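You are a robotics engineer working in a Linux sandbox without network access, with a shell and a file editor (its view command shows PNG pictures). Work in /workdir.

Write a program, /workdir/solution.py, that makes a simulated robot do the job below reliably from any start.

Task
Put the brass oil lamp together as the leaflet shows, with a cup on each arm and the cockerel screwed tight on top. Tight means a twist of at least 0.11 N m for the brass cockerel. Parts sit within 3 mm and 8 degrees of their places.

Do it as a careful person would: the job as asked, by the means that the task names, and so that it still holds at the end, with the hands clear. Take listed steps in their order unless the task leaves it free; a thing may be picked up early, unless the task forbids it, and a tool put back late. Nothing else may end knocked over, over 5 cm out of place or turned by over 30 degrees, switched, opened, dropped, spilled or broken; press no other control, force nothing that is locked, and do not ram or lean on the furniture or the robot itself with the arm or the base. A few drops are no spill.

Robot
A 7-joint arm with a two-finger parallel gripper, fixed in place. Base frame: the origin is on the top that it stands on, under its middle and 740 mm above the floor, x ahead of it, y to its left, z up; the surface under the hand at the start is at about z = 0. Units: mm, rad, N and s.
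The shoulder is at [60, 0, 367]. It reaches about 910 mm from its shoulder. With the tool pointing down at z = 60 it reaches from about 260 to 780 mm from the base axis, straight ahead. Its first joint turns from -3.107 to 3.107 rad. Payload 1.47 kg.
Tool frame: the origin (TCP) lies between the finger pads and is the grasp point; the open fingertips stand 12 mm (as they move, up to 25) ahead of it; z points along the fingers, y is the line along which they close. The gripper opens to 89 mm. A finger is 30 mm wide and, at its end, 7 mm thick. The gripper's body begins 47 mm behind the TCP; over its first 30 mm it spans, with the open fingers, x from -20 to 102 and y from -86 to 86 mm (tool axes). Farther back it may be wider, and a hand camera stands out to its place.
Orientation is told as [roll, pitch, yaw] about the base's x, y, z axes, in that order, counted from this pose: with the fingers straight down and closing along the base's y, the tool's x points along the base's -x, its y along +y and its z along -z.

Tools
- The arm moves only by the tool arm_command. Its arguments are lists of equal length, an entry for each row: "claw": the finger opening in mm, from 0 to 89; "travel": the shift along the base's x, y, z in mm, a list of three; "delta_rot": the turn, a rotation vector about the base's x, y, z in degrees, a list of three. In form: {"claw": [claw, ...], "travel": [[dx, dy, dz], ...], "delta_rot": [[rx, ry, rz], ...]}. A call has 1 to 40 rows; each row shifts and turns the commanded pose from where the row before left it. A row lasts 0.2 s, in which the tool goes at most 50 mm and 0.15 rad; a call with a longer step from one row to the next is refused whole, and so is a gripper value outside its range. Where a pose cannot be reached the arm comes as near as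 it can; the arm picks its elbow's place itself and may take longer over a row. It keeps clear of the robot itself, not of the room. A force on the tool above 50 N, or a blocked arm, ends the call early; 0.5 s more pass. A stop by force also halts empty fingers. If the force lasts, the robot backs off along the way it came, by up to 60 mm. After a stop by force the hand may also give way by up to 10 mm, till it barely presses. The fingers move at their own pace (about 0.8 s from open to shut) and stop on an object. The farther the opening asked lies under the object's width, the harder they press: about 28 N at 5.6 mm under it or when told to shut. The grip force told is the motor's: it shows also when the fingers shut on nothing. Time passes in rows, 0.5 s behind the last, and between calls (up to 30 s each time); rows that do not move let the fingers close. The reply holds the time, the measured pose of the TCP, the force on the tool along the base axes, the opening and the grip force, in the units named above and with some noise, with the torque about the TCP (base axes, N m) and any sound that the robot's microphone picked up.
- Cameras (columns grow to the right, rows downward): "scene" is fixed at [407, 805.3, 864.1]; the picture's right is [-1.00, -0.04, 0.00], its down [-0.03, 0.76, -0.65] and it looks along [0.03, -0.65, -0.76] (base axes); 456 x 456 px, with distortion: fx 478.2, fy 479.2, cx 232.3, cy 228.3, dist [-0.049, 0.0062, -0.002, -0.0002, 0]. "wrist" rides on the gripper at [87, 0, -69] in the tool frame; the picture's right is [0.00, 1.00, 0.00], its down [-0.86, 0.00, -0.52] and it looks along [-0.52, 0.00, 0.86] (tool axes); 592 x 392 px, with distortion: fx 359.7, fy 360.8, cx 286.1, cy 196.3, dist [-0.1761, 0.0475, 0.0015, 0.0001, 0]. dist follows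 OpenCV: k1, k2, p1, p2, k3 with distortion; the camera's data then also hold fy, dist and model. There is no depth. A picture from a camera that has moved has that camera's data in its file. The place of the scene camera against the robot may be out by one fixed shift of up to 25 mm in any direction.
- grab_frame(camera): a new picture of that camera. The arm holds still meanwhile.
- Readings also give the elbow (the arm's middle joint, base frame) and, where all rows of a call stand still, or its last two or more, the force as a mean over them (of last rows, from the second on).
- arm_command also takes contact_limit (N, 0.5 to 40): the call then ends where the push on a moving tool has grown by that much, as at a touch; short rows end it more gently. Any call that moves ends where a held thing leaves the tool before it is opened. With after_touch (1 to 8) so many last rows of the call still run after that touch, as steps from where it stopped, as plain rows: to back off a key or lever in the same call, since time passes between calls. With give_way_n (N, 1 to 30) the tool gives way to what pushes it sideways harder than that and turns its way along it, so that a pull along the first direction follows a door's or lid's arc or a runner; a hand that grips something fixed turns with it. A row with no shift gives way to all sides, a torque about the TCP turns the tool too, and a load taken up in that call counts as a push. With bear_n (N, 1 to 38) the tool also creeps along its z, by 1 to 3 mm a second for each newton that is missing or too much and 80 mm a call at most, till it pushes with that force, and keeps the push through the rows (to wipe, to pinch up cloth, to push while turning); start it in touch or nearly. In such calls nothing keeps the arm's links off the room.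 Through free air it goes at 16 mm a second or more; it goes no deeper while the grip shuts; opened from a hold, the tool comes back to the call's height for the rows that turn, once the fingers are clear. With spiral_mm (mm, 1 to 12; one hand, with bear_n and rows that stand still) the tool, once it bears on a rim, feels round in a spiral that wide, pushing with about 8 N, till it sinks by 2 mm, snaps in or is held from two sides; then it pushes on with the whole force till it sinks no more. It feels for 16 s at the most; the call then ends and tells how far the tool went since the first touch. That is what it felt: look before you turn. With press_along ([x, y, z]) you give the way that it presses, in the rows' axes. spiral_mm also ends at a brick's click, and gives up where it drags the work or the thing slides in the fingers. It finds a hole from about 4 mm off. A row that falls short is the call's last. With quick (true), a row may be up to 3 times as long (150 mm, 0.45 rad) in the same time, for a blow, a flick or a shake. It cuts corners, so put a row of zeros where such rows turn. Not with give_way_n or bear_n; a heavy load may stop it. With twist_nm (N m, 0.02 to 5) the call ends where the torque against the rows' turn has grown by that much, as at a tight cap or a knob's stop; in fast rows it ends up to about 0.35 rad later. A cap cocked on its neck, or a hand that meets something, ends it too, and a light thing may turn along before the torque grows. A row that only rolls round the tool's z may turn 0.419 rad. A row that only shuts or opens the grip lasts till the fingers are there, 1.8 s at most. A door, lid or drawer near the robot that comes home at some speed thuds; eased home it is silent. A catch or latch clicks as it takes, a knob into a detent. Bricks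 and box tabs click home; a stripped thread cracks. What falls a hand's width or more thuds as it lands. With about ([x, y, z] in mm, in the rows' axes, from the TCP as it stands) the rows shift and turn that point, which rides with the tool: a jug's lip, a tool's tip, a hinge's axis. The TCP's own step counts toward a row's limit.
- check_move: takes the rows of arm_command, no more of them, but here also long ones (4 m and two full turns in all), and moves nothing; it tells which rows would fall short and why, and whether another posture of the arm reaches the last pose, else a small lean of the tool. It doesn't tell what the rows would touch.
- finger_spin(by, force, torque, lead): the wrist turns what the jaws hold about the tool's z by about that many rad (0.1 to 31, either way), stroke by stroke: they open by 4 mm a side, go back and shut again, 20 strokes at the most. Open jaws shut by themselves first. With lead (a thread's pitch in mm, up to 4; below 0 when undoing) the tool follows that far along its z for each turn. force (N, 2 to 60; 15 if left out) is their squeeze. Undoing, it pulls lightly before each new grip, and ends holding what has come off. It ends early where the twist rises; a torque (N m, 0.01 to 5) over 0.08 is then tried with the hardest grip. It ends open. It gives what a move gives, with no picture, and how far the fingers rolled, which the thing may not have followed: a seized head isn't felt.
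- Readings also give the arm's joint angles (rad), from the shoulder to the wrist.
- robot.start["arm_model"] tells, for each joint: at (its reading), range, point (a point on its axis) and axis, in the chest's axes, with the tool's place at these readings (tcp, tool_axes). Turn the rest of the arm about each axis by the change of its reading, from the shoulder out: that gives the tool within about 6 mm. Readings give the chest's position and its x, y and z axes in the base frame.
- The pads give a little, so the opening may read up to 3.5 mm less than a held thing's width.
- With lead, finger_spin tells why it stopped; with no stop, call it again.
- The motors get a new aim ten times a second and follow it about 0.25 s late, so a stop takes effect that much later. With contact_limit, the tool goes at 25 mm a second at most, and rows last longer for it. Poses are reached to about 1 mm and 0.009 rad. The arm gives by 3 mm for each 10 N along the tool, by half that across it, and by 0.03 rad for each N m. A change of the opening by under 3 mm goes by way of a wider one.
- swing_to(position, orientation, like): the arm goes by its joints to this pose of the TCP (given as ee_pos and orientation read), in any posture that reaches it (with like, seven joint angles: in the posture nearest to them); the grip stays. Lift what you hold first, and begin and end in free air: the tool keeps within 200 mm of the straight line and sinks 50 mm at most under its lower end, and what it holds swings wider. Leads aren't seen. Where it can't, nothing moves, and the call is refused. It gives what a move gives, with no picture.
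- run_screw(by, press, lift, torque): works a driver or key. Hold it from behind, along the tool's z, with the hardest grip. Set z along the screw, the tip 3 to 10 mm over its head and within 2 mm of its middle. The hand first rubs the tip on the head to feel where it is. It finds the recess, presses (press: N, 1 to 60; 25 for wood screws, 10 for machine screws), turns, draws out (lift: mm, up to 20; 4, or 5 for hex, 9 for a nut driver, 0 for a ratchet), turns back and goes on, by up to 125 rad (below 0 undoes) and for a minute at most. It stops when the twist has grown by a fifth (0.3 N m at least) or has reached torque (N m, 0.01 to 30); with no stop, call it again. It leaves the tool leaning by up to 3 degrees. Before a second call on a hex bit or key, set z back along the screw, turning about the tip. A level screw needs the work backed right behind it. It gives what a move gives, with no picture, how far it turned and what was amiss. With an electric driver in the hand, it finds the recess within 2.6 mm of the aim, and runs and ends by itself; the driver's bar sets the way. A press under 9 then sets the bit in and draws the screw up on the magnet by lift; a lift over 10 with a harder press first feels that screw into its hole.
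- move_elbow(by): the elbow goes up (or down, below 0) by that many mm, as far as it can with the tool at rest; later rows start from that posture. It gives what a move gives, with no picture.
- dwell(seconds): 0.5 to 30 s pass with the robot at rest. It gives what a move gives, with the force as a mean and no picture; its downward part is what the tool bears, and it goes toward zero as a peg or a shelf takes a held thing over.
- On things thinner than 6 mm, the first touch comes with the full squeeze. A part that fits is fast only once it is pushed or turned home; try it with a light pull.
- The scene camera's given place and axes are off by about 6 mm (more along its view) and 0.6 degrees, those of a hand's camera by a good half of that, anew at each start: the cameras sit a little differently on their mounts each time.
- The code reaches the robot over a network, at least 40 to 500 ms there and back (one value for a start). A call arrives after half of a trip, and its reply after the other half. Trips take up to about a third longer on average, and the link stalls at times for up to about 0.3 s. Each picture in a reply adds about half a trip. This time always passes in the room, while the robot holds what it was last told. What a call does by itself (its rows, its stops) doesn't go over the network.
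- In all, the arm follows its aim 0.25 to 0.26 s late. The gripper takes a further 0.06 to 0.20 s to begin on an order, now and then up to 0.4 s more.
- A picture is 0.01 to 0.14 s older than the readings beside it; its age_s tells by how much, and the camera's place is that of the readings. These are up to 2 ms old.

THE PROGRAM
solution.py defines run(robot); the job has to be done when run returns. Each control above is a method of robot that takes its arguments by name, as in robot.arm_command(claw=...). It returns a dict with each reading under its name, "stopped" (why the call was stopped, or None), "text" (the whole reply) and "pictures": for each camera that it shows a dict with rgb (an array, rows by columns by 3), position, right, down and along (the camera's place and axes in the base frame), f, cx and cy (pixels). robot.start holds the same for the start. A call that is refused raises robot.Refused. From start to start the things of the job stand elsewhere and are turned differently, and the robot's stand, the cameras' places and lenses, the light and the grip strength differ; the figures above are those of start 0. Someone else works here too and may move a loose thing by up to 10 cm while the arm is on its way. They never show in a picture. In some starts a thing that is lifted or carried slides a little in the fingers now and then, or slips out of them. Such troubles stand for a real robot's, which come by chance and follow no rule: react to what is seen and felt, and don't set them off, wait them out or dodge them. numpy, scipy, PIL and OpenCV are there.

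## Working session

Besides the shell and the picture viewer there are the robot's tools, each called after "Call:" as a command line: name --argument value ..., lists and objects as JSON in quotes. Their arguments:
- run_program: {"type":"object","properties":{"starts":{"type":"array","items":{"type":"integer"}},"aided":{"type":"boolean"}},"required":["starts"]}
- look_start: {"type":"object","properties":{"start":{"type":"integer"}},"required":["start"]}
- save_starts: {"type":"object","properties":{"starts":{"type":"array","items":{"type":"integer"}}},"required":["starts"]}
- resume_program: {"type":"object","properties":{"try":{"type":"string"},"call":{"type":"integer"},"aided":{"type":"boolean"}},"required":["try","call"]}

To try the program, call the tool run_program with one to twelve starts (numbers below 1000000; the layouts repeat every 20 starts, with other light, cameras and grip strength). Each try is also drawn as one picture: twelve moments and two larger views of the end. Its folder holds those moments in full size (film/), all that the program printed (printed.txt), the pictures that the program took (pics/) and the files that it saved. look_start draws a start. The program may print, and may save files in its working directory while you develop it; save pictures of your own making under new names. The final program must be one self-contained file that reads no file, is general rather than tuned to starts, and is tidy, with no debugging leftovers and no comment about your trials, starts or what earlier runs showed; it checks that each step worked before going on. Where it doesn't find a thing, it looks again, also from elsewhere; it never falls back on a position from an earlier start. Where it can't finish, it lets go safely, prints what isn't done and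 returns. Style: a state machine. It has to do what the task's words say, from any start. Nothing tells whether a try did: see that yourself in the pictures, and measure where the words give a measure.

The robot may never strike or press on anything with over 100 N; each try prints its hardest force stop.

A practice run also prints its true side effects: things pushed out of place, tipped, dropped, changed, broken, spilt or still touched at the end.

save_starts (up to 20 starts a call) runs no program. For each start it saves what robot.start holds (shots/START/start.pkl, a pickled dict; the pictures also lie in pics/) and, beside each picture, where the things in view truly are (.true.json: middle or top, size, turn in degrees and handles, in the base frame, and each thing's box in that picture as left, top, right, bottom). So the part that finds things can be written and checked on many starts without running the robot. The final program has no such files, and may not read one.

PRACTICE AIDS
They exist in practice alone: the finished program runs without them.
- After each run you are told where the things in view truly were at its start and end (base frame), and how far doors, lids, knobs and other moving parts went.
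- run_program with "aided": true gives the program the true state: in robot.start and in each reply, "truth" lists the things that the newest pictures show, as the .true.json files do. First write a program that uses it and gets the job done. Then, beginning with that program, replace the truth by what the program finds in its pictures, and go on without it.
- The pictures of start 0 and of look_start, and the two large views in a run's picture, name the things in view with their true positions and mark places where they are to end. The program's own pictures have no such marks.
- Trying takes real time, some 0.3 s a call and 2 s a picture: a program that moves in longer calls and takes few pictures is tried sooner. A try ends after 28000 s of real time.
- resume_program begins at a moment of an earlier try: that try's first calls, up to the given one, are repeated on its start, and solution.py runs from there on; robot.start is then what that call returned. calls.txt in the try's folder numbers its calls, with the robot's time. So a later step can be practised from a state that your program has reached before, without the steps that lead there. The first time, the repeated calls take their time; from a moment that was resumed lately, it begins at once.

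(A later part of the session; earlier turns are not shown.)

```bash
cd /workdir && ls && wc -l solution.py && grep -c "#dbg" solution.py; cat dev/build.sh; python dev/lint.py 2>&1 | tail -5
```

```text
dev
pics
runs
shots
solution.py
src
start0
1755 solution.py
0
#!/bin/bash
# build.sh [final|extra.py]: joins src/*.py into solution.py; dev builds keep the "#dbg" lines and record every call in rec.pkl
cd /workdir; cat src/[a-z]_*.py > dev/sol.py
if [ "$1" = final ]; then grep -v '#dbg' dev/sol.py > solution.py; else cat dev/sol.py dev/recorder.py ${1:+dev/$1} > solution.py; fi
python3 -c "import ast;ast.parse(open('/workdir/solution.py').read())"
[] 1755 []
```

Call:
run_program --starts '[109,110,111,112,113,114,115,116,117,118,119,120]'

```text
start 109: the program ran to its end; ended at 710 s after 380 calls; force stops 0; side effects: none; picture: runs/028_start109/film.png
truly, at the start (base frame, mm): lamp foot middle [276.0, 365.0, 102.0], turned -90.0 degrees; drip pan middle [339.0, 599.0, 11.0], turned 10.0 degrees; tall column middle [393.0, 240.0, 33.0], turned -65.0 degrees; three-armed branch middle [92.0, 382.0, 13.0], turned -83.0 degrees; oil cup middle [389.0, 323.0, 17.0], turned -13.0 degrees; oil cup middle [213.0, 545.0, 17.0], turned 50.0 degrees; oil cup middle [161.0, 712.0, 17.0], turned -147.0 degrees; round bead middle [88.0, 512.0, 18.0], turned -143.0 degrees; brass cockerel middle [49.0, 240.0, 34.0], turned -39.0 degrees
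truly, at the end (base frame, mm): lamp foot middle [276.0, 366.0, 102.0], turned -90.0 degrees; drip pan middle [276.0, 366.0, 51.0], turned -40.0 degrees; tall column middle [276.0, 366.0, 95.0], turned -31.0 degrees; three-armed branch middle [292.0, 365.0, 141.0], turned -90.0 degrees; oil cup middle [244.0, 311.0, 155.0], turned -61.0 degrees; oil cup middle [340.0, 365.0, 155.0], turned -52.0 degrees; oil cup middle [244.0, 421.0, 155.0], turned 125.0 degrees; round bead middle [276.0, 366.0, 172.0], turned -156.0 degrees; brass cockerel middle [278.0, 365.0, 224.0], turned 156.0 degrees
Looking for the pan.
Looking for the cockerel.
The lamp is assembled.

start 110: the program ran to its end; ended at 671 s after 345 calls; force stops 0; side effects: none; picture: runs/028_start110/film.png
truly, at the start (base frame, mm): lamp foot middle [284.0, 50.0, 102.0], turned -101.0 degrees; drip pan middle [640.0, 173.0, 11.0], turned 114.0 degrees; tall column middle [399.0, -23.0, 33.0], turned 2.0 degrees; three-armed branch middle [290.0, -250.0, 13.0], turned -72.0 degrees; oil cup middle [743.0, 426.0, 17.0], turned -146.0 degrees; oil cup middle [600.0, 341.0, 17.0], turned 18.0 degrees; oil cup middle [442.0, 214.0, 17.0], turned 55.0 degrees; round bead middle [462.0, -4.0, 18.0], turned 134.0 degrees; brass cockerel middle [159.0, -198.0, 34.0], turned -161.0 degrees; leaflet middle [665.0, -112.0, 133.0], turned -135.0 degrees
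truly, at the end (base frame, mm): lamp foot middle [285.0, 51.0, 102.0], turned -101.0 degrees; drip pan middle [285.0, 51.0, 51.0], turned 56.0 degrees; tall column middle [284.0, 50.0, 95.0], turned -17.0 degrees; three-armed branch middle [301.0, 54.0, 141.0], turned -77.0 degrees; oil cup middle [348.0, 65.0, 155.0], turned -13.0 degrees; oil cup middle [242.0, 97.0, 155.0], turned 42.0 degrees; oil cup middle [267.0, -11.0, 155.0], turned 142.0 degrees; round bead middle [285.0, 51.0, 172.0], turned -154.0 degrees; brass cockerel middle [286.0, 50.0, 224.0], turned 159.0 degrees
The cup slipped from the fingers.
Looking for the cup.
The lamp is assembled.

start 111: the program ran to its end; ended at 851 s after 367 calls; force stops 0; side effects: none; picture: runs/028_start111/film.png
truly, at the start (base frame, mm): lamp foot middle [311.0, 190.0, 102.0], turned 157.0 degrees; drip pan middle [634.0, 208.0, 11.0], turned -132.0 degrees; tall column middle [457.0, -66.0, 33.0], turned 140.0 degrees; three-armed branch middle [476.0, 87.0, 13.0], turned 104.0 degrees; oil cup middle [440.0, 270.0, 17.0], turned -105.0 degrees; oil cup middle [803.0, 291.0, 17.0], turned 17.0 degrees; oil cup middle [620.0, 408.0, 17.0], turned -37.0 degrees; round bead middle [440.0, -206.0, 18.0], turned -32.0 degrees; brass cockerel middle [264.0, -111.0, 34.0], turned -166.0 degrees
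truly, at the end (base frame, mm): lamp foot middle [311.0, 190.0, 102.0], turned 157.0 degrees; drip pan middle [310.0, 190.0, 51.0], turned -80.0 degrees; tall column middle [311.0, 191.0, 95.0], turned -173.0 degrees; three-armed branch middle [296.0, 199.0, 141.0], turned 59.0 degrees; oil cup middle [308.0, 127.0, 155.0], turned 109.0 degrees; oil cup middle [366.0, 222.0, 155.0], turned 161.0 degrees; oil cup middle [255.0, 224.0, 155.0], turned 165.0 degrees; round bead middle [310.0, 190.0, 172.0], turned 6.0 degrees; brass cockerel middle [312.0, 190.0, 224.0], turned 156.0 degrees
The pan slipped from the fingers.
Looking for the pan.
The branch has slid in the fingers and is gripped anew.
The lamp is assembled.

start 112: the program ran to its end; ended at 606 s after 335 calls; force stops 0; side effects: none; picture: runs/028_start112/film.png
truly, at the start (base frame, mm): lamp foot middle [509.0, 80.0, 102.0], turned 125.0 degrees; drip pan middle [504.0, 462.0, 11.0], turned 147.0 degrees; tall column middle [376.0, -108.0, 33.0], turned 53.0 degrees; three-armed branch middle [269.0, 102.0, 13.0], turned 87.0 degrees; oil cup middle [448.0, 236.0, 17.0], turned -62.0 degrees; oil cup middle [543.0, 297.0, 17.0], turned 74.0 degrees; oil cup middle [591.0, 192.0, 17.0], turned 26.0 degrees; round bead middle [320.0, -61.0, 18.0], turned -168.0 degrees; brass cockerel middle [229.0, -147.0, 34.0], turned 71.0 degrees; leaflet middle [524.0, -205.0, 133.0], turned -129.0 degrees
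truly, at the end (base frame, mm): lamp foot middle [510.0, 81.0, 102.0], turned 125.0 degrees; drip pan middle [510.0, 81.0, 51.0], turned 68.0 degrees; tall column middle [509.0, 81.0, 95.0], turned 116.0 degrees; three-armed branch middle [510.0, 97.0, 141.0], turned 0.0 degrees; oil cup middle [455.0, 49.0, 155.0], turned 65.0 degrees; oil cup middle [510.0, 146.0, 155.0], turned 33.0 degrees; oil cup middle [566.0, 48.0, 155.0], turned 33.0 degrees; round bead middle [510.0, 81.0, 172.0], turned -87.0 degrees; brass cockerel middle [509.0, 80.0, 224.0], turned 46.0 degrees; leaflet middle [524.0, -205.0, 133.0], turned -129.0 degrees
The lamp is assembled.

start 113: the program ran to its end; ended at 732 s after 370 calls; force stops 0; side effects: none; picture: runs/028_start113/film.png
truly, at the start (base frame, mm): lamp foot middle [515.0, 59.0, 102.0], turned 117.0 degrees; drip pan middle [685.0, 273.0, 11.0], turned -89.0 degrees; tall column middle [303.0, 144.0, 33.0], turned -67.0 degrees; three-armed branch middle [285.0, -31.0, 13.0], turned -136.0 degrees; oil cup middle [507.0, 386.0, 17.0], turned 78.0 degrees; oil cup middle [444.0, 189.0, 17.0], turned 128.0 degrees; oil cup middle [735.0, 438.0, 17.0], turned -140.0 degrees; round bead middle [361.0, 105.0, 18.0], turned -38.0 degrees; brass cockerel middle [420.0, -112.0, 34.0], turned 39.0 degrees
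truly, at the end (base frame, mm): lamp foot middle [516.0, 59.0, 102.0], turned 117.0 degrees; drip pan middle [515.0, 58.0, 51.0], turned -46.0 degrees; tall column middle [515.0, 58.0, 95.0], turned -54.0 degrees; three-armed branch middle [524.0, 72.0, 141.0], turned -30.0 degrees; oil cup middle [548.0, 114.0, 155.0], turned 17.0 degrees; oil cup middle [452.0, 58.0, 155.0], turned -166.0 degrees; oil cup middle [548.0, 3.0, 155.0], turned -75.0 degrees; round bead middle [516.0, 59.0, 172.0], turned -110.0 degrees; brass cockerel middle [515.0, 57.0, 224.0], turned 66.0 degrees; leaflet middle [676.0, -100.0, 133.0], turned -134.0 degrees
The cockerel has slid in the fingers and is gripped anew.
The lamp is assembled.

start 114: the program ran to its end; ended at 641 s after 349 calls; force stops 0; side effects: none; picture: runs/028_start114/film.png
truly, at the start (base frame, mm): lamp foot middle [318.0, 202.0, 102.0], turned -11.0 degrees; drip pan middle [636.0, 239.0, 11.0], turned -131.0 degrees; tall column middle [488.0, 77.0, 33.0], turned -150.0 degrees; three-armed branch middle [235.0, -33.0, 13.0], turned -129.0 degrees; oil cup middle [514.0, 300.0, 17.0], turned 88.0 degrees; oil cup middle [525.0, 155.0, 17.0], turned 105.0 degrees; oil cup middle [672.0, 443.0, 17.0], turned -65.0 degrees; round bead middle [391.0, 14.0, 18.0], turned 96.0 degrees; brass cockerel middle [339.0, -125.0, 34.0], turned 118.0 degrees; leaflet middle [674.0, -54.0, 133.0], turned -136.0 degrees
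truly, at the end (base frame, mm): lamp foot middle [319.0, 202.0, 102.0], turned -11.0 degrees; drip pan middle [318.0, 203.0, 51.0], turned -172.0 degrees; tall column middle [318.0, 203.0, 95.0], turned -143.0 degrees; three-armed branch middle [323.0, 187.0, 141.0], turned -165.0 degrees; oil cup middle [257.0, 218.0, 155.0], turned 103.0 degrees; oil cup middle [337.0, 141.0, 155.0], turned 122.0 degrees; oil cup middle [364.0, 248.0, 155.0], turned 173.0 degrees; round bead middle [318.0, 203.0, 172.0], turned 125.0 degrees; brass cockerel middle [320.0, 202.0, 224.0], turned 145.0 degrees; leaflet middle [674.0, -54.0, 133.0], turned -136.0 degrees
Looking for the pan.
The lamp is assembled.

start 115: the program ran to its end; ended at 728 s after 360 calls; force stops 0; side effects: none; picture: runs/028_start115/film.png
truly, at the start (base frame, mm): lamp foot middle [521.0, 31.0, 102.0], turned -56.0 degrees; drip pan middle [608.0, 163.0, 11.0], turned -135.0 degrees; tall column middle [344.0, 96.0, 33.0], turned -154.0 degrees; three-armed branch middle [327.0, -136.0, 13.0], turned 1.0 degrees; oil cup middle [842.0, 213.0, 17.0], turned 71.0 degrees; oil cup middle [425.0, 111.0, 17.0], turned -145.0 degrees; oil cup middle [661.0, 292.0, 17.0], turned 14.0 degrees; round bead middle [429.0, -58.0, 18.0], turned -138.0 degrees
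truly, at the end (base frame, mm): lamp foot middle [522.0, 31.0, 102.0], turned -56.0 degrees; drip pan middle [522.0, 31.0, 51.0], turned -172.0 degrees; tall column middle [521.0, 31.0, 95.0], turned -133.0 degrees; three-armed branch middle [522.0, 47.0, 141.0], turned 0.0 degrees; oil cup middle [577.0, -2.0, 155.0], turned 171.0 degrees; oil cup middle [467.0, -1.0, 155.0], turned -14.0 degrees; oil cup middle [523.0, 94.0, 155.0], turned 133.0 degrees; round bead middle [522.0, 31.0, 172.0], turned -152.0 degrees; brass cockerel middle [521.0, 30.0, 224.0], turned 51.0 degrees; leaflet middle [662.0, -120.0, 133.0], turned -135.0 degrees
Looking for the pan.
The lamp is assembled.

start 116: the program ran to its end; ended at 665 s after 360 calls; force stops 0; side effects: none; picture: runs/028_start116/film.png
truly, at the start (base frame, mm): lamp foot middle [247.0, -331.0, 102.0], turned 149.0 degrees; drip pan middle [230.0, -133.0, 11.0], turned 6.0 degrees; tall column middle [51.0, -361.0, 33.0], turned 41.0 degrees; three-armed branch middle [300.0, -589.0, 13.0], turned 3.0 degrees; oil cup middle [367.0, -48.0, 17.0], turned -166.0 degrees; oil cup middle [-15.0, -164.0, 17.0], turned -22.0 degrees; oil cup middle [308.0, 132.0, 17.0], turned -141.0 degrees; round bead middle [123.0, -285.0, 18.0], turned 89.0 degrees; brass cockerel middle [165.0, -480.0, 34.0], turned 1.0 degrees; leaflet middle [495.0, -333.0, 133.0], turned -90.0 degrees
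truly, at the end (base frame, mm): lamp foot middle [247.0, -331.0, 102.0], turned 149.0 degrees; drip pan middle [248.0, -331.0, 51.0], turned 29.0 degrees; tall column middle [247.0, -331.0, 95.0], turned 86.0 degrees; three-armed branch middle [258.0, -319.0, 141.0], turned -47.0 degrees; oil cup middle [262.0, -393.0, 155.0], turned 106.0 degrees; oil cup middle [185.0, -312.0, 155.0], turned -91.0 degrees; oil cup middle [294.0, -287.0, 155.0], turned -99.0 degrees; round bead middle [247.0, -330.0, 172.0], turned 80.0 degrees; brass cockerel middle [246.0, -331.0, 224.0], turned -9.0 degrees; leaflet middle [495.0, -333.0, 133.0], turned -90.0 degrees
The cockerel has slid in the fingers and is gripped anew.
The lamp is assembled.

start 117: the program ran to its end; ended at 644 s after 351 calls; force stops 0; side effects: none; picture: runs/028_start117/film.png
truly, at the start (base frame, mm): lamp foot middle [489.0, 30.0, 102.0], turned 51.0 degrees; drip pan middle [477.0, 272.0, 11.0], turned 137.0 degrees; tall column middle [587.0, 194.0, 33.0], turned 95.0 degrees; three-armed branch middle [308.0, -106.0, 13.0], turned 27.0 degrees; oil cup middle [309.0, 166.0, 17.0], turned 151.0 degrees; oil cup middle [449.0, 428.0, 17.0], turned -155.0 degrees; oil cup middle [723.0, 185.0, 17.0], turned -145.0 degrees; round bead middle [214.0, -6.0, 18.0], turned 90.0 degrees; brass cockerel middle [186.0, -188.0, 34.0], turned -103.0 degrees
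truly, at the end (base frame, mm): lamp foot middle [489.0, 30.0, 102.0], turned 51.0 degrees; drip pan middle [488.0, 30.0, 51.0], turned 90.0 degrees; tall column middle [489.0, 30.0, 95.0], turned 51.0 degrees; three-armed branch middle [489.0, 45.0, 141.0], turned 0.0 degrees; oil cup middle [435.0, -3.0, 155.0], turned -48.0 degrees; oil cup middle [490.0, 94.0, 155.0], turned -56.0 degrees; oil cup middle [544.0, -2.0, 155.0], turned -82.0 degrees; round bead middle [489.0, 30.0, 172.0], turned -6.0 degrees; brass cockerel middle [489.0, 31.0, 224.0], turned -114.0 degrees; leaflet middle [607.0, -118.0, 133.0], turned -137.0 degrees
Looking for the branch.
The lamp is assembled.

start 118: the program ran to its end; ended at 815 s after 381 calls; force stops 0; side effects: none; picture: runs/028_start118/film.png
truly, at the start (base frame, mm): lamp foot middle [591.0, -188.0, 102.0], turned 12.0 degrees; drip pan middle [332.0, -246.0, 11.0], turned 107.0 degrees; tall column middle [220.0, -385.0, 33.0], turned -66.0 degrees; three-armed branch middle [139.0, -264.0, 13.0], turned -10.0 degrees; oil cup middle [847.0, -277.0, 17.0], turned 101.0 degrees; oil cup middle [731.0, -311.0, 17.0], turned 167.0 degrees; oil cup middle [735.0, -191.0, 17.0], turned -144.0 degrees; round bead middle [435.0, -79.0, 18.0], turned 108.0 degrees; brass cockerel middle [311.0, -19.0, 34.0], turned 79.0 degrees; leaflet middle [496.0, -480.0, 133.0], turned 172.0 degrees
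truly, at the end (base frame, mm): lamp foot middle [587.0, -184.0, 102.0], turned 12.0 degrees; drip pan middle [587.0, -185.0, 51.0], turned 53.0 degrees; tall column middle [588.0, -185.0, 95.0], turned -40.0 degrees; three-armed branch middle [599.0, -172.0, 141.0], turned -45.0 degrees; oil cup middle [525.0, -167.0, 155.0], turned -71.0 degrees; oil cup middle [604.0, -245.0, 155.0], turned -126.0 degrees; oil cup middle [632.0, -138.0, 155.0], turned -176.0 degrees; round bead middle [587.0, -184.0, 172.0], turned 165.0 degrees; brass cockerel middle [587.0, -185.0, 224.0], turned 96.0 degrees; leaflet middle [496.0, -480.0, 133.0], turned 172.0 degrees
SCREW: the fingers did not close on the cockerel's nut
The lamp is assembled.

start 119: the program ran to its end; ended at 680 s after 332 calls; force stops 0; side effects: none; picture: runs/028_start119/film.png
truly, at the start (base frame, mm): lamp foot middle [448.0, 291.0, 102.0], turned 169.0 degrees; drip pan middle [185.0, 336.0, 11.0], turned 4.0 degrees; tall column middle [506.0, 181.0, 33.0], turned 165.0 degrees; three-armed branch middle [639.0, 259.0, 13.0], turned 9.0 degrees; oil cup middle [302.0, 123.0, 17.0], turned 22.0 degrees; oil cup middle [-51.0, 291.0, 17.0], turned -126.0 degrees; oil cup middle [26.0, 307.0, 17.0], turned 93.0 degrees; round bead middle [201.0, 117.0, 18.0], turned 96.0 degrees; brass cockerel middle [638.0, 125.0, 34.0], turned 27.0 degrees
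truly, at the end (base frame, mm): lamp foot middle [448.0, 292.0, 102.0], turned 169.0 degrees; drip pan middle [448.0, 291.0, 51.0], turned -1.0 degrees; tall column middle [448.0, 291.0, 95.0], turned 168.0 degrees; three-armed branch middle [445.0, 307.0, 141.0], turned 12.0 degrees; oil cup middle [401.0, 248.0, 155.0], turned -67.0 degrees; oil cup middle [434.0, 355.0, 155.0], turned -135.0 degrees; oil cup middle [509.0, 272.0, 155.0], turned -44.0 degrees; round bead middle [448.0, 292.0, 172.0], turned -17.0 degrees; brass cockerel middle [447.0, 291.0, 224.0], turned 40.0 degrees; leaflet middle [391.0, 528.0, 133.0], turned 2.0 degrees
The lamp is assembled.

start 120: the program ran to its end; ended at 637 s after 365 calls; force stops 0; side effects: none; picture: runs/028_start120/film.png
truly, at the start (base frame, mm): lamp foot middle [400.0, 88.0, 102.0], turned 104.0 degrees; drip pan middle [523.0, 231.0, 11.0], turned 47.0 degrees; tall column middle [601.0, 126.0, 33.0], turned 163.0 degrees; three-armed branch middle [251.0, -61.0, 13.0], turned -41.0 degrees; oil cup middle [697.0, 349.0, 17.0], turned 46.0 degrees; oil cup middle [527.0, 13.0, 17.0], turned -149.0 degrees; oil cup middle [353.0, 331.0, 17.0], turned 155.0 degrees; round bead middle [287.0, -232.0, 18.0], turned -165.0 degrees; brass cockerel middle [282.0, 173.0, 34.0], turned 57.0 degrees; leaflet middle [614.0, -100.0, 133.0], turned -135.0 degrees
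truly, at the end (base frame, mm): lamp foot middle [397.0, 88.0, 102.0], turned 104.0 degrees; drip pan middle [397.0, 88.0, 51.0], turned 0.0 degrees; tall column middle [397.0, 88.0, 95.0], turned 130.0 degrees; three-armed branch middle [413.0, 91.0, 141.0], turned -78.0 degrees; oil cup middle [460.0, 100.0, 155.0], turned 135.0 degrees; oil cup middle [377.0, 27.0, 155.0], turned -118.0 degrees; oil cup middle [354.0, 135.0, 155.0], turned 140.0 degrees; round bead middle [397.0, 88.0, 172.0], turned -109.0 degrees; brass cockerel middle [396.0, 87.0, 224.0], turned 40.0 degrees
The lamp is assembled.
```

View /workdir/runs/028_start118/film.png

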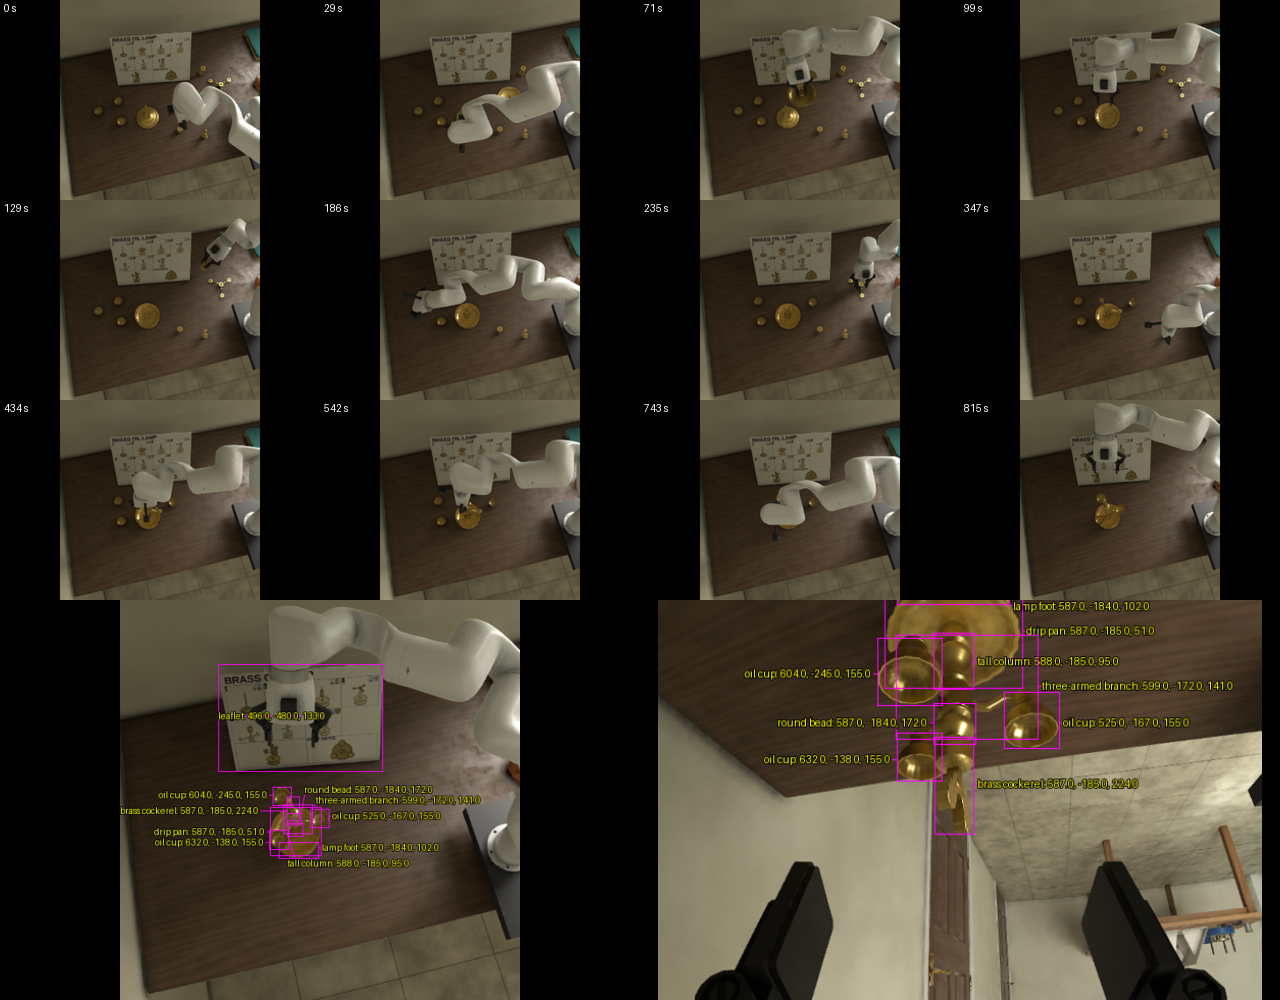

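```bash
cd /workdir && cp solution.py dev/final_028.py && ls runs/028_start118 && cat runs/028_start118/printed.txt && tail -90 runs/028_start118/calls.txt | cut -c1-220
```

```text
calls.txt
film
film.png
pics
printed.txt
solution.py
SCREW: the fingers did not close on the cockerel's nut
The lamp is assembled.
292 658.1 s swing_to
293 658.4 s grab_frame
294 663.9 s swing_to
295 664.2 s grab_frame
296 665.9 s arm_command
297 669.2 s arm_command
298 669.5 s grab_frame
299 671.7 s arm_command
300 672.0 s grab_frame
301 674.1 s arm_command
302 674.4 s grab_frame
303 678.3 s swing_to
304 680.1 s swing_to
305 680.5 s grab_frame
306 683.9 s arm_command
307 686.1 s arm_command
308 688.5 s arm_command
309 689.9 s arm_command
310 692.2 s arm_command
311 694.0 s arm_command
312 695.6 s swing_to
313 696.0 s grab_frame
314 698.7 s swing_to
315 699.1 s grab_frame
316 702.3 s swing_to
317 704.2 s swing_to
318 704.5 s grab_frame
319 707.6 s swing_to
320 710.6 s swing_to
321 713.1 s swing_to
322 713.5 s grab_frame
323 716.0 s swing_to
324 716.3 s grab_frame
325 718.0 s arm_command
326 721.2 s arm_command
327 721.5 s grab_frame
328 723.9 s arm_command
329 724.2 s grab_frame
330 726.3 s arm_command
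331 726.6 s grab_frame
332 729.9 s swing_to
333 731.2 s swing_to
334 731.5 s grab_frame
335 735.1 s arm_command
336 737.4 s arm_command
337 739.6 s arm_command
338 741.0 s arm_command
339 743.3 s arm_command
340 744.7 s arm_command
341 746.2 s swing_to
342 746.5 s grab_frame
343 749.3 s swing_to
344 751.3 s swing_to
345 753.5 s swing_to
346 753.8 s grab_frame
347 756.4 s swing_to
348 756.7 s grab_frame
349 759.9 s swing_to
350 760.2 s grab_frame
351 762.1 s swing_to
352 762.4 s grab_frame
353 764.1 s arm_command
354 767.3 s arm_command
355 767.6 s grab_frame
356 770.0 s arm_command
357 770.3 s grab_frame
358 772.4 s arm_command
359 772.8 s grab_frame
360 777.1 s swing_to
361 778.9 s swing_to
362 779.3 s grab_frame
363 782.7 s arm_command
364 783.7 s swing_to
365 785.7 s arm_command
366 787.6 s arm_command
367 789.4 s arm_command
368 790.8 s arm_command
369 793.1 s arm_command
370 794.5 s arm_command
371 796.4 s swing_to
372 796.7 s grab_frame
373 801.6 s swing_to
374 801.9 s grab_frame
375 804.0 s swing_to
376 804.3 s grab_frame
377 809.1 s swing_to
378 809.4 s grab_frame
379 812.1 s swing_to
380 812.5 s grab_frame
381 814.4 s arm_command
```

```bash
cd /workdir && sed -n 1,470p solution.py
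```

```text
"""Assembles the brass oil lamp: pan, column, branch and bead go down the rod of the foot,
the cockerel is screwed on top, and a cup goes on each arm.

Parts are found and measured by fitting their outlines in the hand camera's pictures.
Lengths are in mm, angles in rad; a pose is a 4 x 4 matrix in the base frame.
"""
import itertools
from collections import Counter
from contextlib import suppress
from copy import copy
from enum import Enum

import cv2
import numpy as np
from scipy.sparse.csgraph import dijkstra
from scipy.spatial import cKDTree
from scipy.spatial.transform import Rotation

UP = np.array([0.0, 0.0, 1.0])
FINGERS_DOWN = np.diag([-1.0, 1.0, -1.0])
deg = np.radians


class Trouble(Exception):
    """A step did not go as planned."""


class Slipped(Exception):
    """The part is no longer between the fingers."""


class NoWay(Trouble):
    """The arm has no clear way to where it should go."""


# ---------------------------------------------------------------- geometry

def pose(position=(0, 0, 0), turn=(0, 0, 0)):
    T = np.eye(4)
    T[:3, :3] = Rotation.from_rotvec(turn).as_matrix()
    T[:3, 3] = position
    return T


def spin(angle):
    return pose(turn=angle * UP)


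def raised(T, height):
    return pose(height * UP) @ T


def apply(T, points):
    return np.asarray(points) @ T[:3, :3].T + T[:3, 3]


def inverse(T):
    return np.linalg.inv(T)


def turn_between(A, B):
    """The rotation vector, in base axes, that takes the axes of A to those of B."""
    return Rotation.from_matrix(B[..., :3, :3] @ np.swapaxes(A[..., :3, :3], -1, -2)).as_rotvec()


def norm(v):
    return np.linalg.norm(v, axis=-1)


def wrap(angle):
    return (angle + np.pi) % (2 * np.pi) - np.pi


def bearing(v):
    return np.arctan2(v[1], v[0])


def lean(T):
    """How far the z axis of T is from the vertical."""
    return np.arccos(np.clip(T[2, 2], -1, 1))


def tool_pose(position, heading, tilt):
    """Fingers down, then swung forward by tilt; a positive tilt brings the camera lower."""
    T = pose(position) @ spin(heading) @ pose(turn=(0, -tilt, 0))
    T[:3, :3] = T[:3, :3] @ FINGERS_DOWN
    return T


def heading_of(T):
    return bearing(T[:2, 1]) - np.pi / 2


def tilt_of(T):
    return np.arctan2(-T[2, 0], -T[2, 2])


def grid(*axes):
    return np.array(list(itertools.product(*axes)), float)


# ---------------------------------------------------------------- shapes, as lists of convex pieces

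def turned(profile, sides=32, x=0.0):
    a = np.arange(sides) * 2 * np.pi / sides
    rings = [np.c_[x + r * np.cos(a), r * np.sin(a), np.full(sides, z)] for r, z in profile]
    return [np.vstack(pair) for pair in zip(rings, rings[1:])]


def tube(path, radius):
    a = np.arange(10) * 2 * np.pi / 10
    along = np.gradient(np.array(path, float), axis=0)
    along /= norm(along)[:, None]
    rings = [np.c_[x - dz * radius * np.cos(a), radius * np.sin(a), z + dx * radius * np.cos(a)]
             for (x, z), (dx, dz) in zip(path, along)]
    return [np.vstack(pair) for pair in zip(rings, rings[1:])]


def plate(corners, half):
    return np.array([(x, y, z) for y in (-half, half) for x, z in corners], float)


ROD_TOP = 205.0
PEG_RADIUS, PEG_FOOT, PEG_TOP = 64.0, 10.0, 21.5
ARM_ANGLES = np.arange(3) * 2 * np.pi / 3
PEGS = np.array([apply(spin(a), (PEG_RADIUS, 0, PEG_FOOT)) for a in ARM_ANGLES])
BRANCH_ARM = (tube([(13, 12), (22, 17.5), (30, 17.5), (45, 6), (60, 5)], 3.8)
              + turned([(8.5, 1.5), (12.2, 9), (12.2, PEG_FOOT), (3.7, PEG_FOOT), (3.7, PEG_TOP)],
                       20, PEG_RADIUS))
SHAPES = {
    "foot": turned([(62.1, 0), (62.3, 3.5), (56, 5), (55.4, 9.3), (50, 9.7), (42.8, 19.4), (30, 24), (16.5, 31.6),
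                    (14.4, 35), (18.2, 40), (3.8, 40), (3.8, 202.5), (2.5, ROD_TOP)], 48),
    "pan": turned([(47, 0), (55, 3.5), (61.3, 12.1), (68.1, 13.4), (68.1, 14.3), (60, 14), (52, 5), (44, 3), (13, 3),
                   (13, 22)], 48),
    "column": turned([(16.2, 0), (16.3, 3.5), (10.5, 6.6), (18, 15.5), (19, 20.6), (16.1, 27.7), (11.1, 35.4),
                      (8.8, 52), (13.4, 54.8), (9.8, 58.2), (14.1, 62), (14.1, 66)]),
    "branch": turned([(13.7, 0), (13.7, 26)]) + [apply(spin(a), p) for a in ARM_ANGLES for p in BRANCH_ARM],
    "bead": turned([(14.1, 0), (14.1, 2.6), (8.8, 5.9), (15.2, 13), (17, 17.6), (15.6, 22), (8.3, 29.4), (14, 33.3),
                    (14.1, 36)]),
    "cockerel": turned([(14.8, 0), (14.8, 14.8), (12.5, 17.6), (3, 22)]) + [plate(p, 4.9) for p in (
        [(-3.8, 22), (4.1, 22), (4.3, 27.5), (-4.1, 27.5)],
        [(-4.1, 27.5), (4.3, 27.5), (11.9, 31.6), (16.2, 38.3), (-1, 42.5), (-14.3, 33)],
        [(16.2, 38.3), (16.3, 50.4), (5.5, 45.5), (-1, 42.5)],
        [(-1, 42.5), (-8.1, 46.5), (-20.5, 42), (-14.3, 33)],
        [(-8.1, 46.5), (-20.5, 42), (-26.7, 56.8), (-18.7, 64.7), (-12.9, 62.3)],
        [(16.3, 50.4), (23.8, 58.4), (18.9, 64.1), (11.9, 67.5), (9.8, 61.3), (5.5, 45.5)])],
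    "cup": turned([(11.9, 0), (11.8, 13.6), (18.8, 18.3), (21.7, 23.9), (23.1, 34)]),
}
PARTS = ["foot", "pan", "column", "branch", "bead", "cockerel", "cup", "cup", "cup"]
SEAT = {"pan": 40.0, "column": 62.0, "branch": 128.0, "bead": 154.0, "cockerel": 199.0}
# The turns that make a part look different, and those (about x and y) by which it can lie after a fall.
SPINS = {"branch": deg(np.arange(0, 120, 12)), "cockerel": deg(np.arange(0, 360, 15))}
RESTS = {"column": deg([(95, 0), (180, 0)]), "bead": deg([(80, 0)]), "cup": deg([(67, 0), (180, 0)]),
         "cockerel": deg([(101, 0), (-101, 0), (0, 81), (0, -78)])}
WAVY = {"pan": 1.3}
LEAFLET_WIDTH, LEAFLET_DEPTH, LEAFLET_HEIGHT = 424.0, 175.0, 265.0


def skin(pieces, spacing):
    """Points about so far apart all over a shape."""
    points = []
    for piece in pieces:
        half = len(piece) // 2
        loops = [np.vstack([np.linspace(a, b, int(norm(piece - np.roll(piece, 1, 0))[1:half].max() / spacing) + 2)
                            for a, b in zip(loop, np.roll(loop, -1, 0))]) for loop in (piece[:half], piece[half:])]
        points.append(np.linspace(*loops, int(norm(loops[0] - loops[1]).max() / spacing) + 2).reshape(-1, 3))
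    points = np.vstack(points)
    return points[np.unique(np.round(points / spacing), axis=0, return_index=True)[1]]


SKINS = {kind: skin(pieces, 6.0) for kind, pieces in SHAPES.items()}


class Thing:
    """A part and where it is: on the "table", in the "hand" or on the "lamp"."""

    def __init__(self, kind, T, where="table", pieces=None):
        self.kind, self.T, self.where = kind, T, where
        self.pieces = pieces or SHAPES[kind]
        points = np.vstack(SHAPES[kind])
        self.radius, self.height = norm(points[:, :2]).max(), points[:, 2].max()

    def at(self, T):
        return Thing(self.kind, T, self.where, self.pieces)

    @property
    def position(self):
        return self.T[:3, 3]

    @property
    def middle(self):
        return apply(self.T, (0, 0, min(self.height / 2, 34)))

    @property
    def corners(self):
        return apply(self.T, np.vstack(self.pieces))

    @property
    def upright(self):
        return lean(self.T) < 0.3

    @property
    def spins(self):
        return SPINS.get(self.kind, [0.0]) if abs(self.T[2, 2]) > 0.9 else SPINS["cockerel"]

    def spun(self, angle):
        """Turned about the vertical through its middle."""
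        return self.at(pose(self.middle) @ spin(angle) @ pose(-self.middle) @ self.T)

    def settle(self):
        """Rests it on the table, quite upright if it nearly is."""
        if self.upright:
            self.T = pose(self.position) @ spin(bearing(self.T[:2, 0]))
        self.T = raised(self.T, -self.corners[:, 2].min())
        return self


def fingertip(opening):
    """How far the fingertips stand ahead of the TCP."""
    return np.sqrt(66.0 ** 2 - (opening / 2 - 5.5) ** 2) - 41.0


def finger_boxes(opening):
    """Pads, their backs and the knuckles, as (low corner, high corner) in the tool frame."""
    y, z = opening / 2, fingertip(opening)
    one = np.array([[(-15, y, z - 49), (15, y + 7, z)],
                    [(-9, y + 7, z - 49), (9, y + 14, z - 6)],
                    [(-14, y + 2, z - 62), (14, y + 24, z - 40)]])
    return np.vstack([one, np.sort(one * [1, -1, 1], axis=1)])


def body_boxes(opening):
    """Links, housing, counterweight, camera with its stalk, and wrist."""
    y, z = 50 + 0.42 * opening, fingertip(opening) - 64
    return np.array([[(-8, -y, -85), (8, -opening / 2, z)], [(-8, opening / 2, -85), (8, y, z)],
                     [(-25, -52, -90), (25, 52, -49)], [(-35, -50, -151), (35, 50, -90)],
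                     [(-54, -18, -119), (-30, 18, -83)],
                     [(73, -14, -100), (101, 14, -65)], [(73, -14, -95), (110, 14, -78)],
                     [(30, -6, -130), (80, 6, -90)], [(-40, -45, -295), (40, 45, -151)]], float)


def box_corners(boxes):
    return boxes[:, grid((0, 1), (0, 1), (0, 1)).astype(int), np.arange(3)]


# ---------------------------------------------------------------- pictures

class View:
    """An undistorted picture with its camera's pose and maps of what looks like brass or paper."""

    def __init__(self, picture, tool=None, opening=0.0, offset=0.0):
        height, width = picture["rgb"].shape[:2]
        self.size = np.array([width * 1.2, height * 1.2]).astype(int)
        self.f, self.centre = picture["f"], self.size / 2
        lens = np.array([[self.f, 0, picture["cx"]], [0, picture.get("fy", self.f), picture["cy"]], [0, 0, 1]])
        ideal = np.array([[self.f, 0, self.centre[0]], [0, self.f, self.centre[1]], [0, 0, 1]])
        u, v = cv2.initUndistortRectifyMap(lens, np.array(picture.get("dist", np.zeros(5)), float), None, ideal,
                                           tuple(self.size.tolist()), cv2.CV_32FC1)
        rgb = cv2.remap(picture["rgb"].astype(np.float32), u, v, cv2.INTER_CUBIC,
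                        borderMode=cv2.BORDER_REPLICATE).clip(0, 255)
        self.inside = (u > 1) & (v > 1) & (u < width - 2) & (v < height - 2)
        self.tone = np.sqrt(rgb)
        logs = np.log(cv2.GaussianBlur(rgb, (0, 0), 0.7) + 6)
        self.red, self.yellow = logs[..., 0] - logs[..., 1], logs[..., 1] - logs[..., 2]
        around = cv2.medianBlur((self.yellow.clip(0, 0.38) * 600).astype(np.uint8), 61) / 600
        glint = ((rgb[..., 0] - 215) / 25).clip(0, 1) * ((rgb[..., 0] - rgb[..., 2]) / 40 + 0.4).clip(0, 1)
        self.brass = np.maximum(((self.yellow - 0.36 - 0.42 * around) / 0.16 + 0.5).clip(0, 1),
                                glint).astype(np.float32)
        grey = rgb.mean(2)
        glare = (grey / (cv2.medianBlur(grey.astype(np.uint8), 61) + 1.0) - 1.2) / 0.15
        self.metal = np.maximum(self.brass, glare.clip(0, 1)).astype(np.float32)
        axes = Rotation.from_matrix(np.c_[picture["right"], picture["down"], picture["along"]])
        self.stated = self.T = pose(np.array(picture["position"]) - offset, axes.as_rotvec())
        self.tool, self.opening = tool, opening

    def project(self, points):
        local = (points - self.T[:3, 3]) @ self.T[:3, :3]
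        return local[..., :2] / np.maximum(local[..., 2:], 5.0) * self.f + self.centre

    def on_level(self, pixels, z):
        """Where the rays through these pixels meet the height z; far away if they do not."""
        pixels = np.reshape(pixels, (-1, 2))
        rays = np.c_[(pixels - self.centre) / self.f, np.ones(len(pixels))] @ self.T[:3, :3].T
        return self.T[:3, 3] + rays * ((z - self.T[2, 3]) / np.minimum(rays[:, 2:], -1e-3))

    def scale(self, point):
        """Pixels to the mm at a point."""
        return self.f / max((point - self.T[:3, 3]) @ self.T[:3, 2], 5.0)

    def shows(self, point):
        return bool(sample(self.inside, self.project(point)[None])[0] > 0.5) and self.scale(point) < 8

    def mask(self, shapes, grow=0):
        """The pixels covered by (pieces, pose) pairs."""
        covered = np.zeros(self.size[::-1], np.uint8)
        for pieces, T in shapes:
            for piece in pieces:
                points = apply(T, piece)
                if ((points - self.T[:3, 3]) @ self.T[:3, 2]).min() > 10:
                    fill(covered, self.project(points))
        return cv2.dilate(covered, disc(grow)) > 0

    def fingers(self, grow):
        shapes = [] if self.tool is None else [(box_corners(finger_boxes(self.opening)), self.tool)]
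        return self.mask(shapes, grow)


def disc(radius):
    return cv2.getStructuringElement(cv2.MORPH_ELLIPSE, (2 * int(radius) + 1,) * 2)


def fill(canvas, pixels):
    cv2.fillConvexPoly(canvas, cv2.convexHull(np.round(pixels * 16).astype(np.int32)), 1, shift=4)


def sample(image, pixels):
    pixels = np.asarray(pixels, np.float32)
    lines = pixels if pixels.ndim == 3 else pixels[None]
    values = cv2.remap(image.astype(np.float32, copy=False), lines[..., 0], lines[..., 1], cv2.INTER_LINEAR)
    return values if pixels.ndim == 3 else values[0]


def outline(view, thing):
    """Points of a part, in its own frame, that lie on its outline, and the outline's normals there."""
    fine = 3
    hulls = []
    for piece in thing.pieces:
        pixels = view.project(apply(thing.T, piece))
        order = cv2.convexHull(pixels.astype(np.float32), returnPoints=False)[:, 0]
        hulls.append((piece[order], pixels[order]))
    every = np.vstack([pixels for _, pixels in hulls])
    low, high = np.maximum(every.min(0), 0) - 4, np.minimum(every.max(0), view.size) + 4
    if (high - low).min() < 9 or np.abs(every).max() > 5000:
        return np.zeros((0, 3)), np.zeros((0, 2))
    covered = np.zeros(((high - low) * fine).astype(int)[::-1], np.uint8)
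    for _, pixels in hulls:
        fill(covered, (pixels - low) * fine)
    points, normals = [], []
    for corners, pixels in hulls:
        sides = np.roll(pixels, -1, 0) - pixels
        lengths = norm(sides) + 1e-9
        ends = np.r_[0, np.cumsum(lengths)]
        steps = np.arange(1.0, ends[-1], 2.0)
        side = np.searchsorted(ends, steps) - 1
        share = ((steps - ends[side]) / lengths[side])[:, None]
        normal = sides[side, ::-1] * [1, -1] / lengths[side, None]
        at = pixels[side] + sides[side] * share
        free = ((at > 0) & (at < view.size)).all(1)
        for out in (0.7, 2.5):
            u, v = np.round((at + out * normal - low) * fine).astype(int).clip(0, np.array(covered.shape[::-1]) - 1).T
            free &= covered[v, u] == 0
        points.append((corners[side] * (1 - share) + np.roll(corners, -1, 0)[side] * share)[free])
        normals.append(normal[free])
    return np.vstack(points), np.vstack(normals)


def find_edges(view, pixels, normals, reach):
    """Along each normal: how far off the step from brass to background is, and whether there is one."""
    steps = np.arange(-reach - 4, reach + 4.01, 0.5)
    lines = pixels[:, None] + steps[None, :, None] * normals[:, None]
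    tone = sample(view.tone, lines)
    kernel = np.r_[np.ones(7) / 7, 0, 0, -np.ones(6) / 6].astype(np.float32)
    drop = cv2.filter2D(sample(view.brass, lines), -1, kernel[None], borderType=cv2.BORDER_REPLICATE)
    slope = np.zeros_like(drop)
    slope[:, 1:-1] = norm(tone[:, 2:] - tone[:, :-2])
    peak = (slope >= np.roll(slope, 1, 1)) & (slope > np.roll(slope, -1, 1)) & (np.abs(steps) <= reach)
    merit = peak * drop.clip(0) * slope / (slope + 0.7) * (1 - 0.3 * (steps / reach) ** 2)
    rows, best = np.arange(len(pixels)), merit.argmax(1).clip(1, len(steps) - 2)
    left, top, right = (slope[rows, best + k] for k in (-1, 0, 1))
    between = 0.25 * (left - right) / np.minimum(left - 2 * top + right, -1e-3)
    return steps[best] + between.clip(-0.5, 0.5), merit[rows, best] > 0.1


def nudged(T, change, pivot):
    """T shifted, and turned about a point."""
    return pose(pivot + change[:3], change[3:]) @ pose(-pivot) @ T


class Eye:
    """Measures parts in the hand camera's pictures, and that camera's error on its mount."""

    def __init__(self):
        self.error = np.zeros(6)
        self.calibrated = False

    def correct(self, view, error=None):
        error = self.error if error is None else error
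        if view.tool is not None:
            view.T = view.stated @ pose(error[:3], error[3:])
        return view

    def blocked(self, view, others):
        """Pixels that tell nothing: outside the picture, or on other parts."""
        return (cv2.dilate((~view.inside).astype(np.uint8), disc(5)) > 0) | view.mask(
            [(t.pieces, t.T) for t in others], 3 if self.calibrated else 6)

    def fit(self, things, views, spread, others=(), reach=6.0, calibrate=False):
        """Moves things onto their outlines in the views. spread is how far each may be off, as shifts and
        turns. Returns the share of each outline that met an edge, and its length."""
        count = len(things)
        sigma = np.r_[np.tile(spread, count), np.repeat((4.0, 0.006) if calibrate else (1e-6, 1e-9), 3)]
        starts, mount = [t.T.copy() for t in things], self.error.copy()
        pivots = [t.middle for t in things]
        x = np.zeros(len(sigma))
        pairs = []
        for view in views:
            self.correct(view)
            fingers = view.fingers(5 if self.calibrated else 14)
            for k, thing in enumerate(things):
                rest = [t for t in dict.fromkeys([*things, *others]) if t is not thing]
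                pairs.append((k, view, self.blocked(view, rest) | fingers))

        def residuals(k, view, points, edges, normals, own, error):
            self.correct(view, mount + error)
            seen = view.project(apply(nudged(starts[k], own, pivots[k]), points))
            return ((seen - edges) * normals).sum(1)

        for wide in (1.0, 0.6, 0.3, 0.0, 0.0):
            blocks, met, length = [], np.zeros(count), np.zeros(count)
            for k, view, blocked in pairs:
                self.correct(view)
                points, normals = outline(view, things[k])
                if len(points) < 8:
                    continue
                pixels = view.project(apply(things[k].T, points))
                usable = sample(blocked, pixels) == 0
                if usable.sum() < 8:
                    continue
                points, normals, pixels = points[usable], normals[usable], pixels[usable]
                scale = view.scale(things[k].middle)
                wavy = WAVY.get(things[k].kind, 0) * scale
                off, found = find_edges(view, pixels, normals, max(2.5, wide * reach * scale) + wavy)
                met[k] += (found & (np.abs(off) < 0.9 + 0.3 * scale + wavy)).sum()
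                length[k] += len(off)
                if found.sum() < 6:
                    continue
                data = (k, view, points[found], (pixels + off[:, None] * normals)[found], normals[found])
                columns = np.r_[6 * k:6 * k + 6, len(x) - 6:len(x)]
                now = residuals(*data, *np.split(x[columns], 2))
                slopes = np.zeros((len(now), 12))
                for j in range(12 if calibrate else 6):
                    slopes[:, j] = (residuals(*data, *np.split(x[columns] + 1e-4 * np.eye(12)[j], 2)) - now) / 1e-4
                blocks.append((columns, slopes * sigma[columns], now, max(0.7, wide * reach * scale / 2), 0.6 + wavy))
            step = np.zeros(len(x))
            for narrow in (1.0, 0.7, 0.5, 0.35):
                H, g = np.eye(len(x)), x / sigma
                for columns, J, now, soft, noise in blocks:
                    left = now + J @ step[columns]
                    weight = min(1.5, 75 / len(now)) / noise ** 2 / (1 + (left / max(noise, soft * narrow)) ** 2)
                    H[np.ix_(columns, columns)] += J.T @ (J * weight[:, None])
                    g[columns] += J.T @ (weight * now)
                step = -np.linalg.solve(H, g)
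            x += step * sigma
            self.error = mount + x[-6:]
            for k, thing in enumerate(things):
                thing.T = nudged(starts[k], x[6 * k:6 * k + 6], pivots[k])
        for view in views:
            self.correct(view)
        return met / np.maximum(length, 1), length

    def misses(self, thing, view, others, within=10.0):
        """Whether a picture shows that a thing is not where it is thought to be."""
        trial = thing.at(thing.T)
        share, length = self.fit([trial], [view], (3, 3, 1, 0.002, 0.002, 0.03), others, reach=3)
        sight = thing.middle - view.T[:3, 3]
        aside = norm(np.cross(trial.middle - thing.middle, sight / norm(sight)))
        return length[0] > 40 and (share[0] < 0.35 or aside > within)


class Likeness:
```

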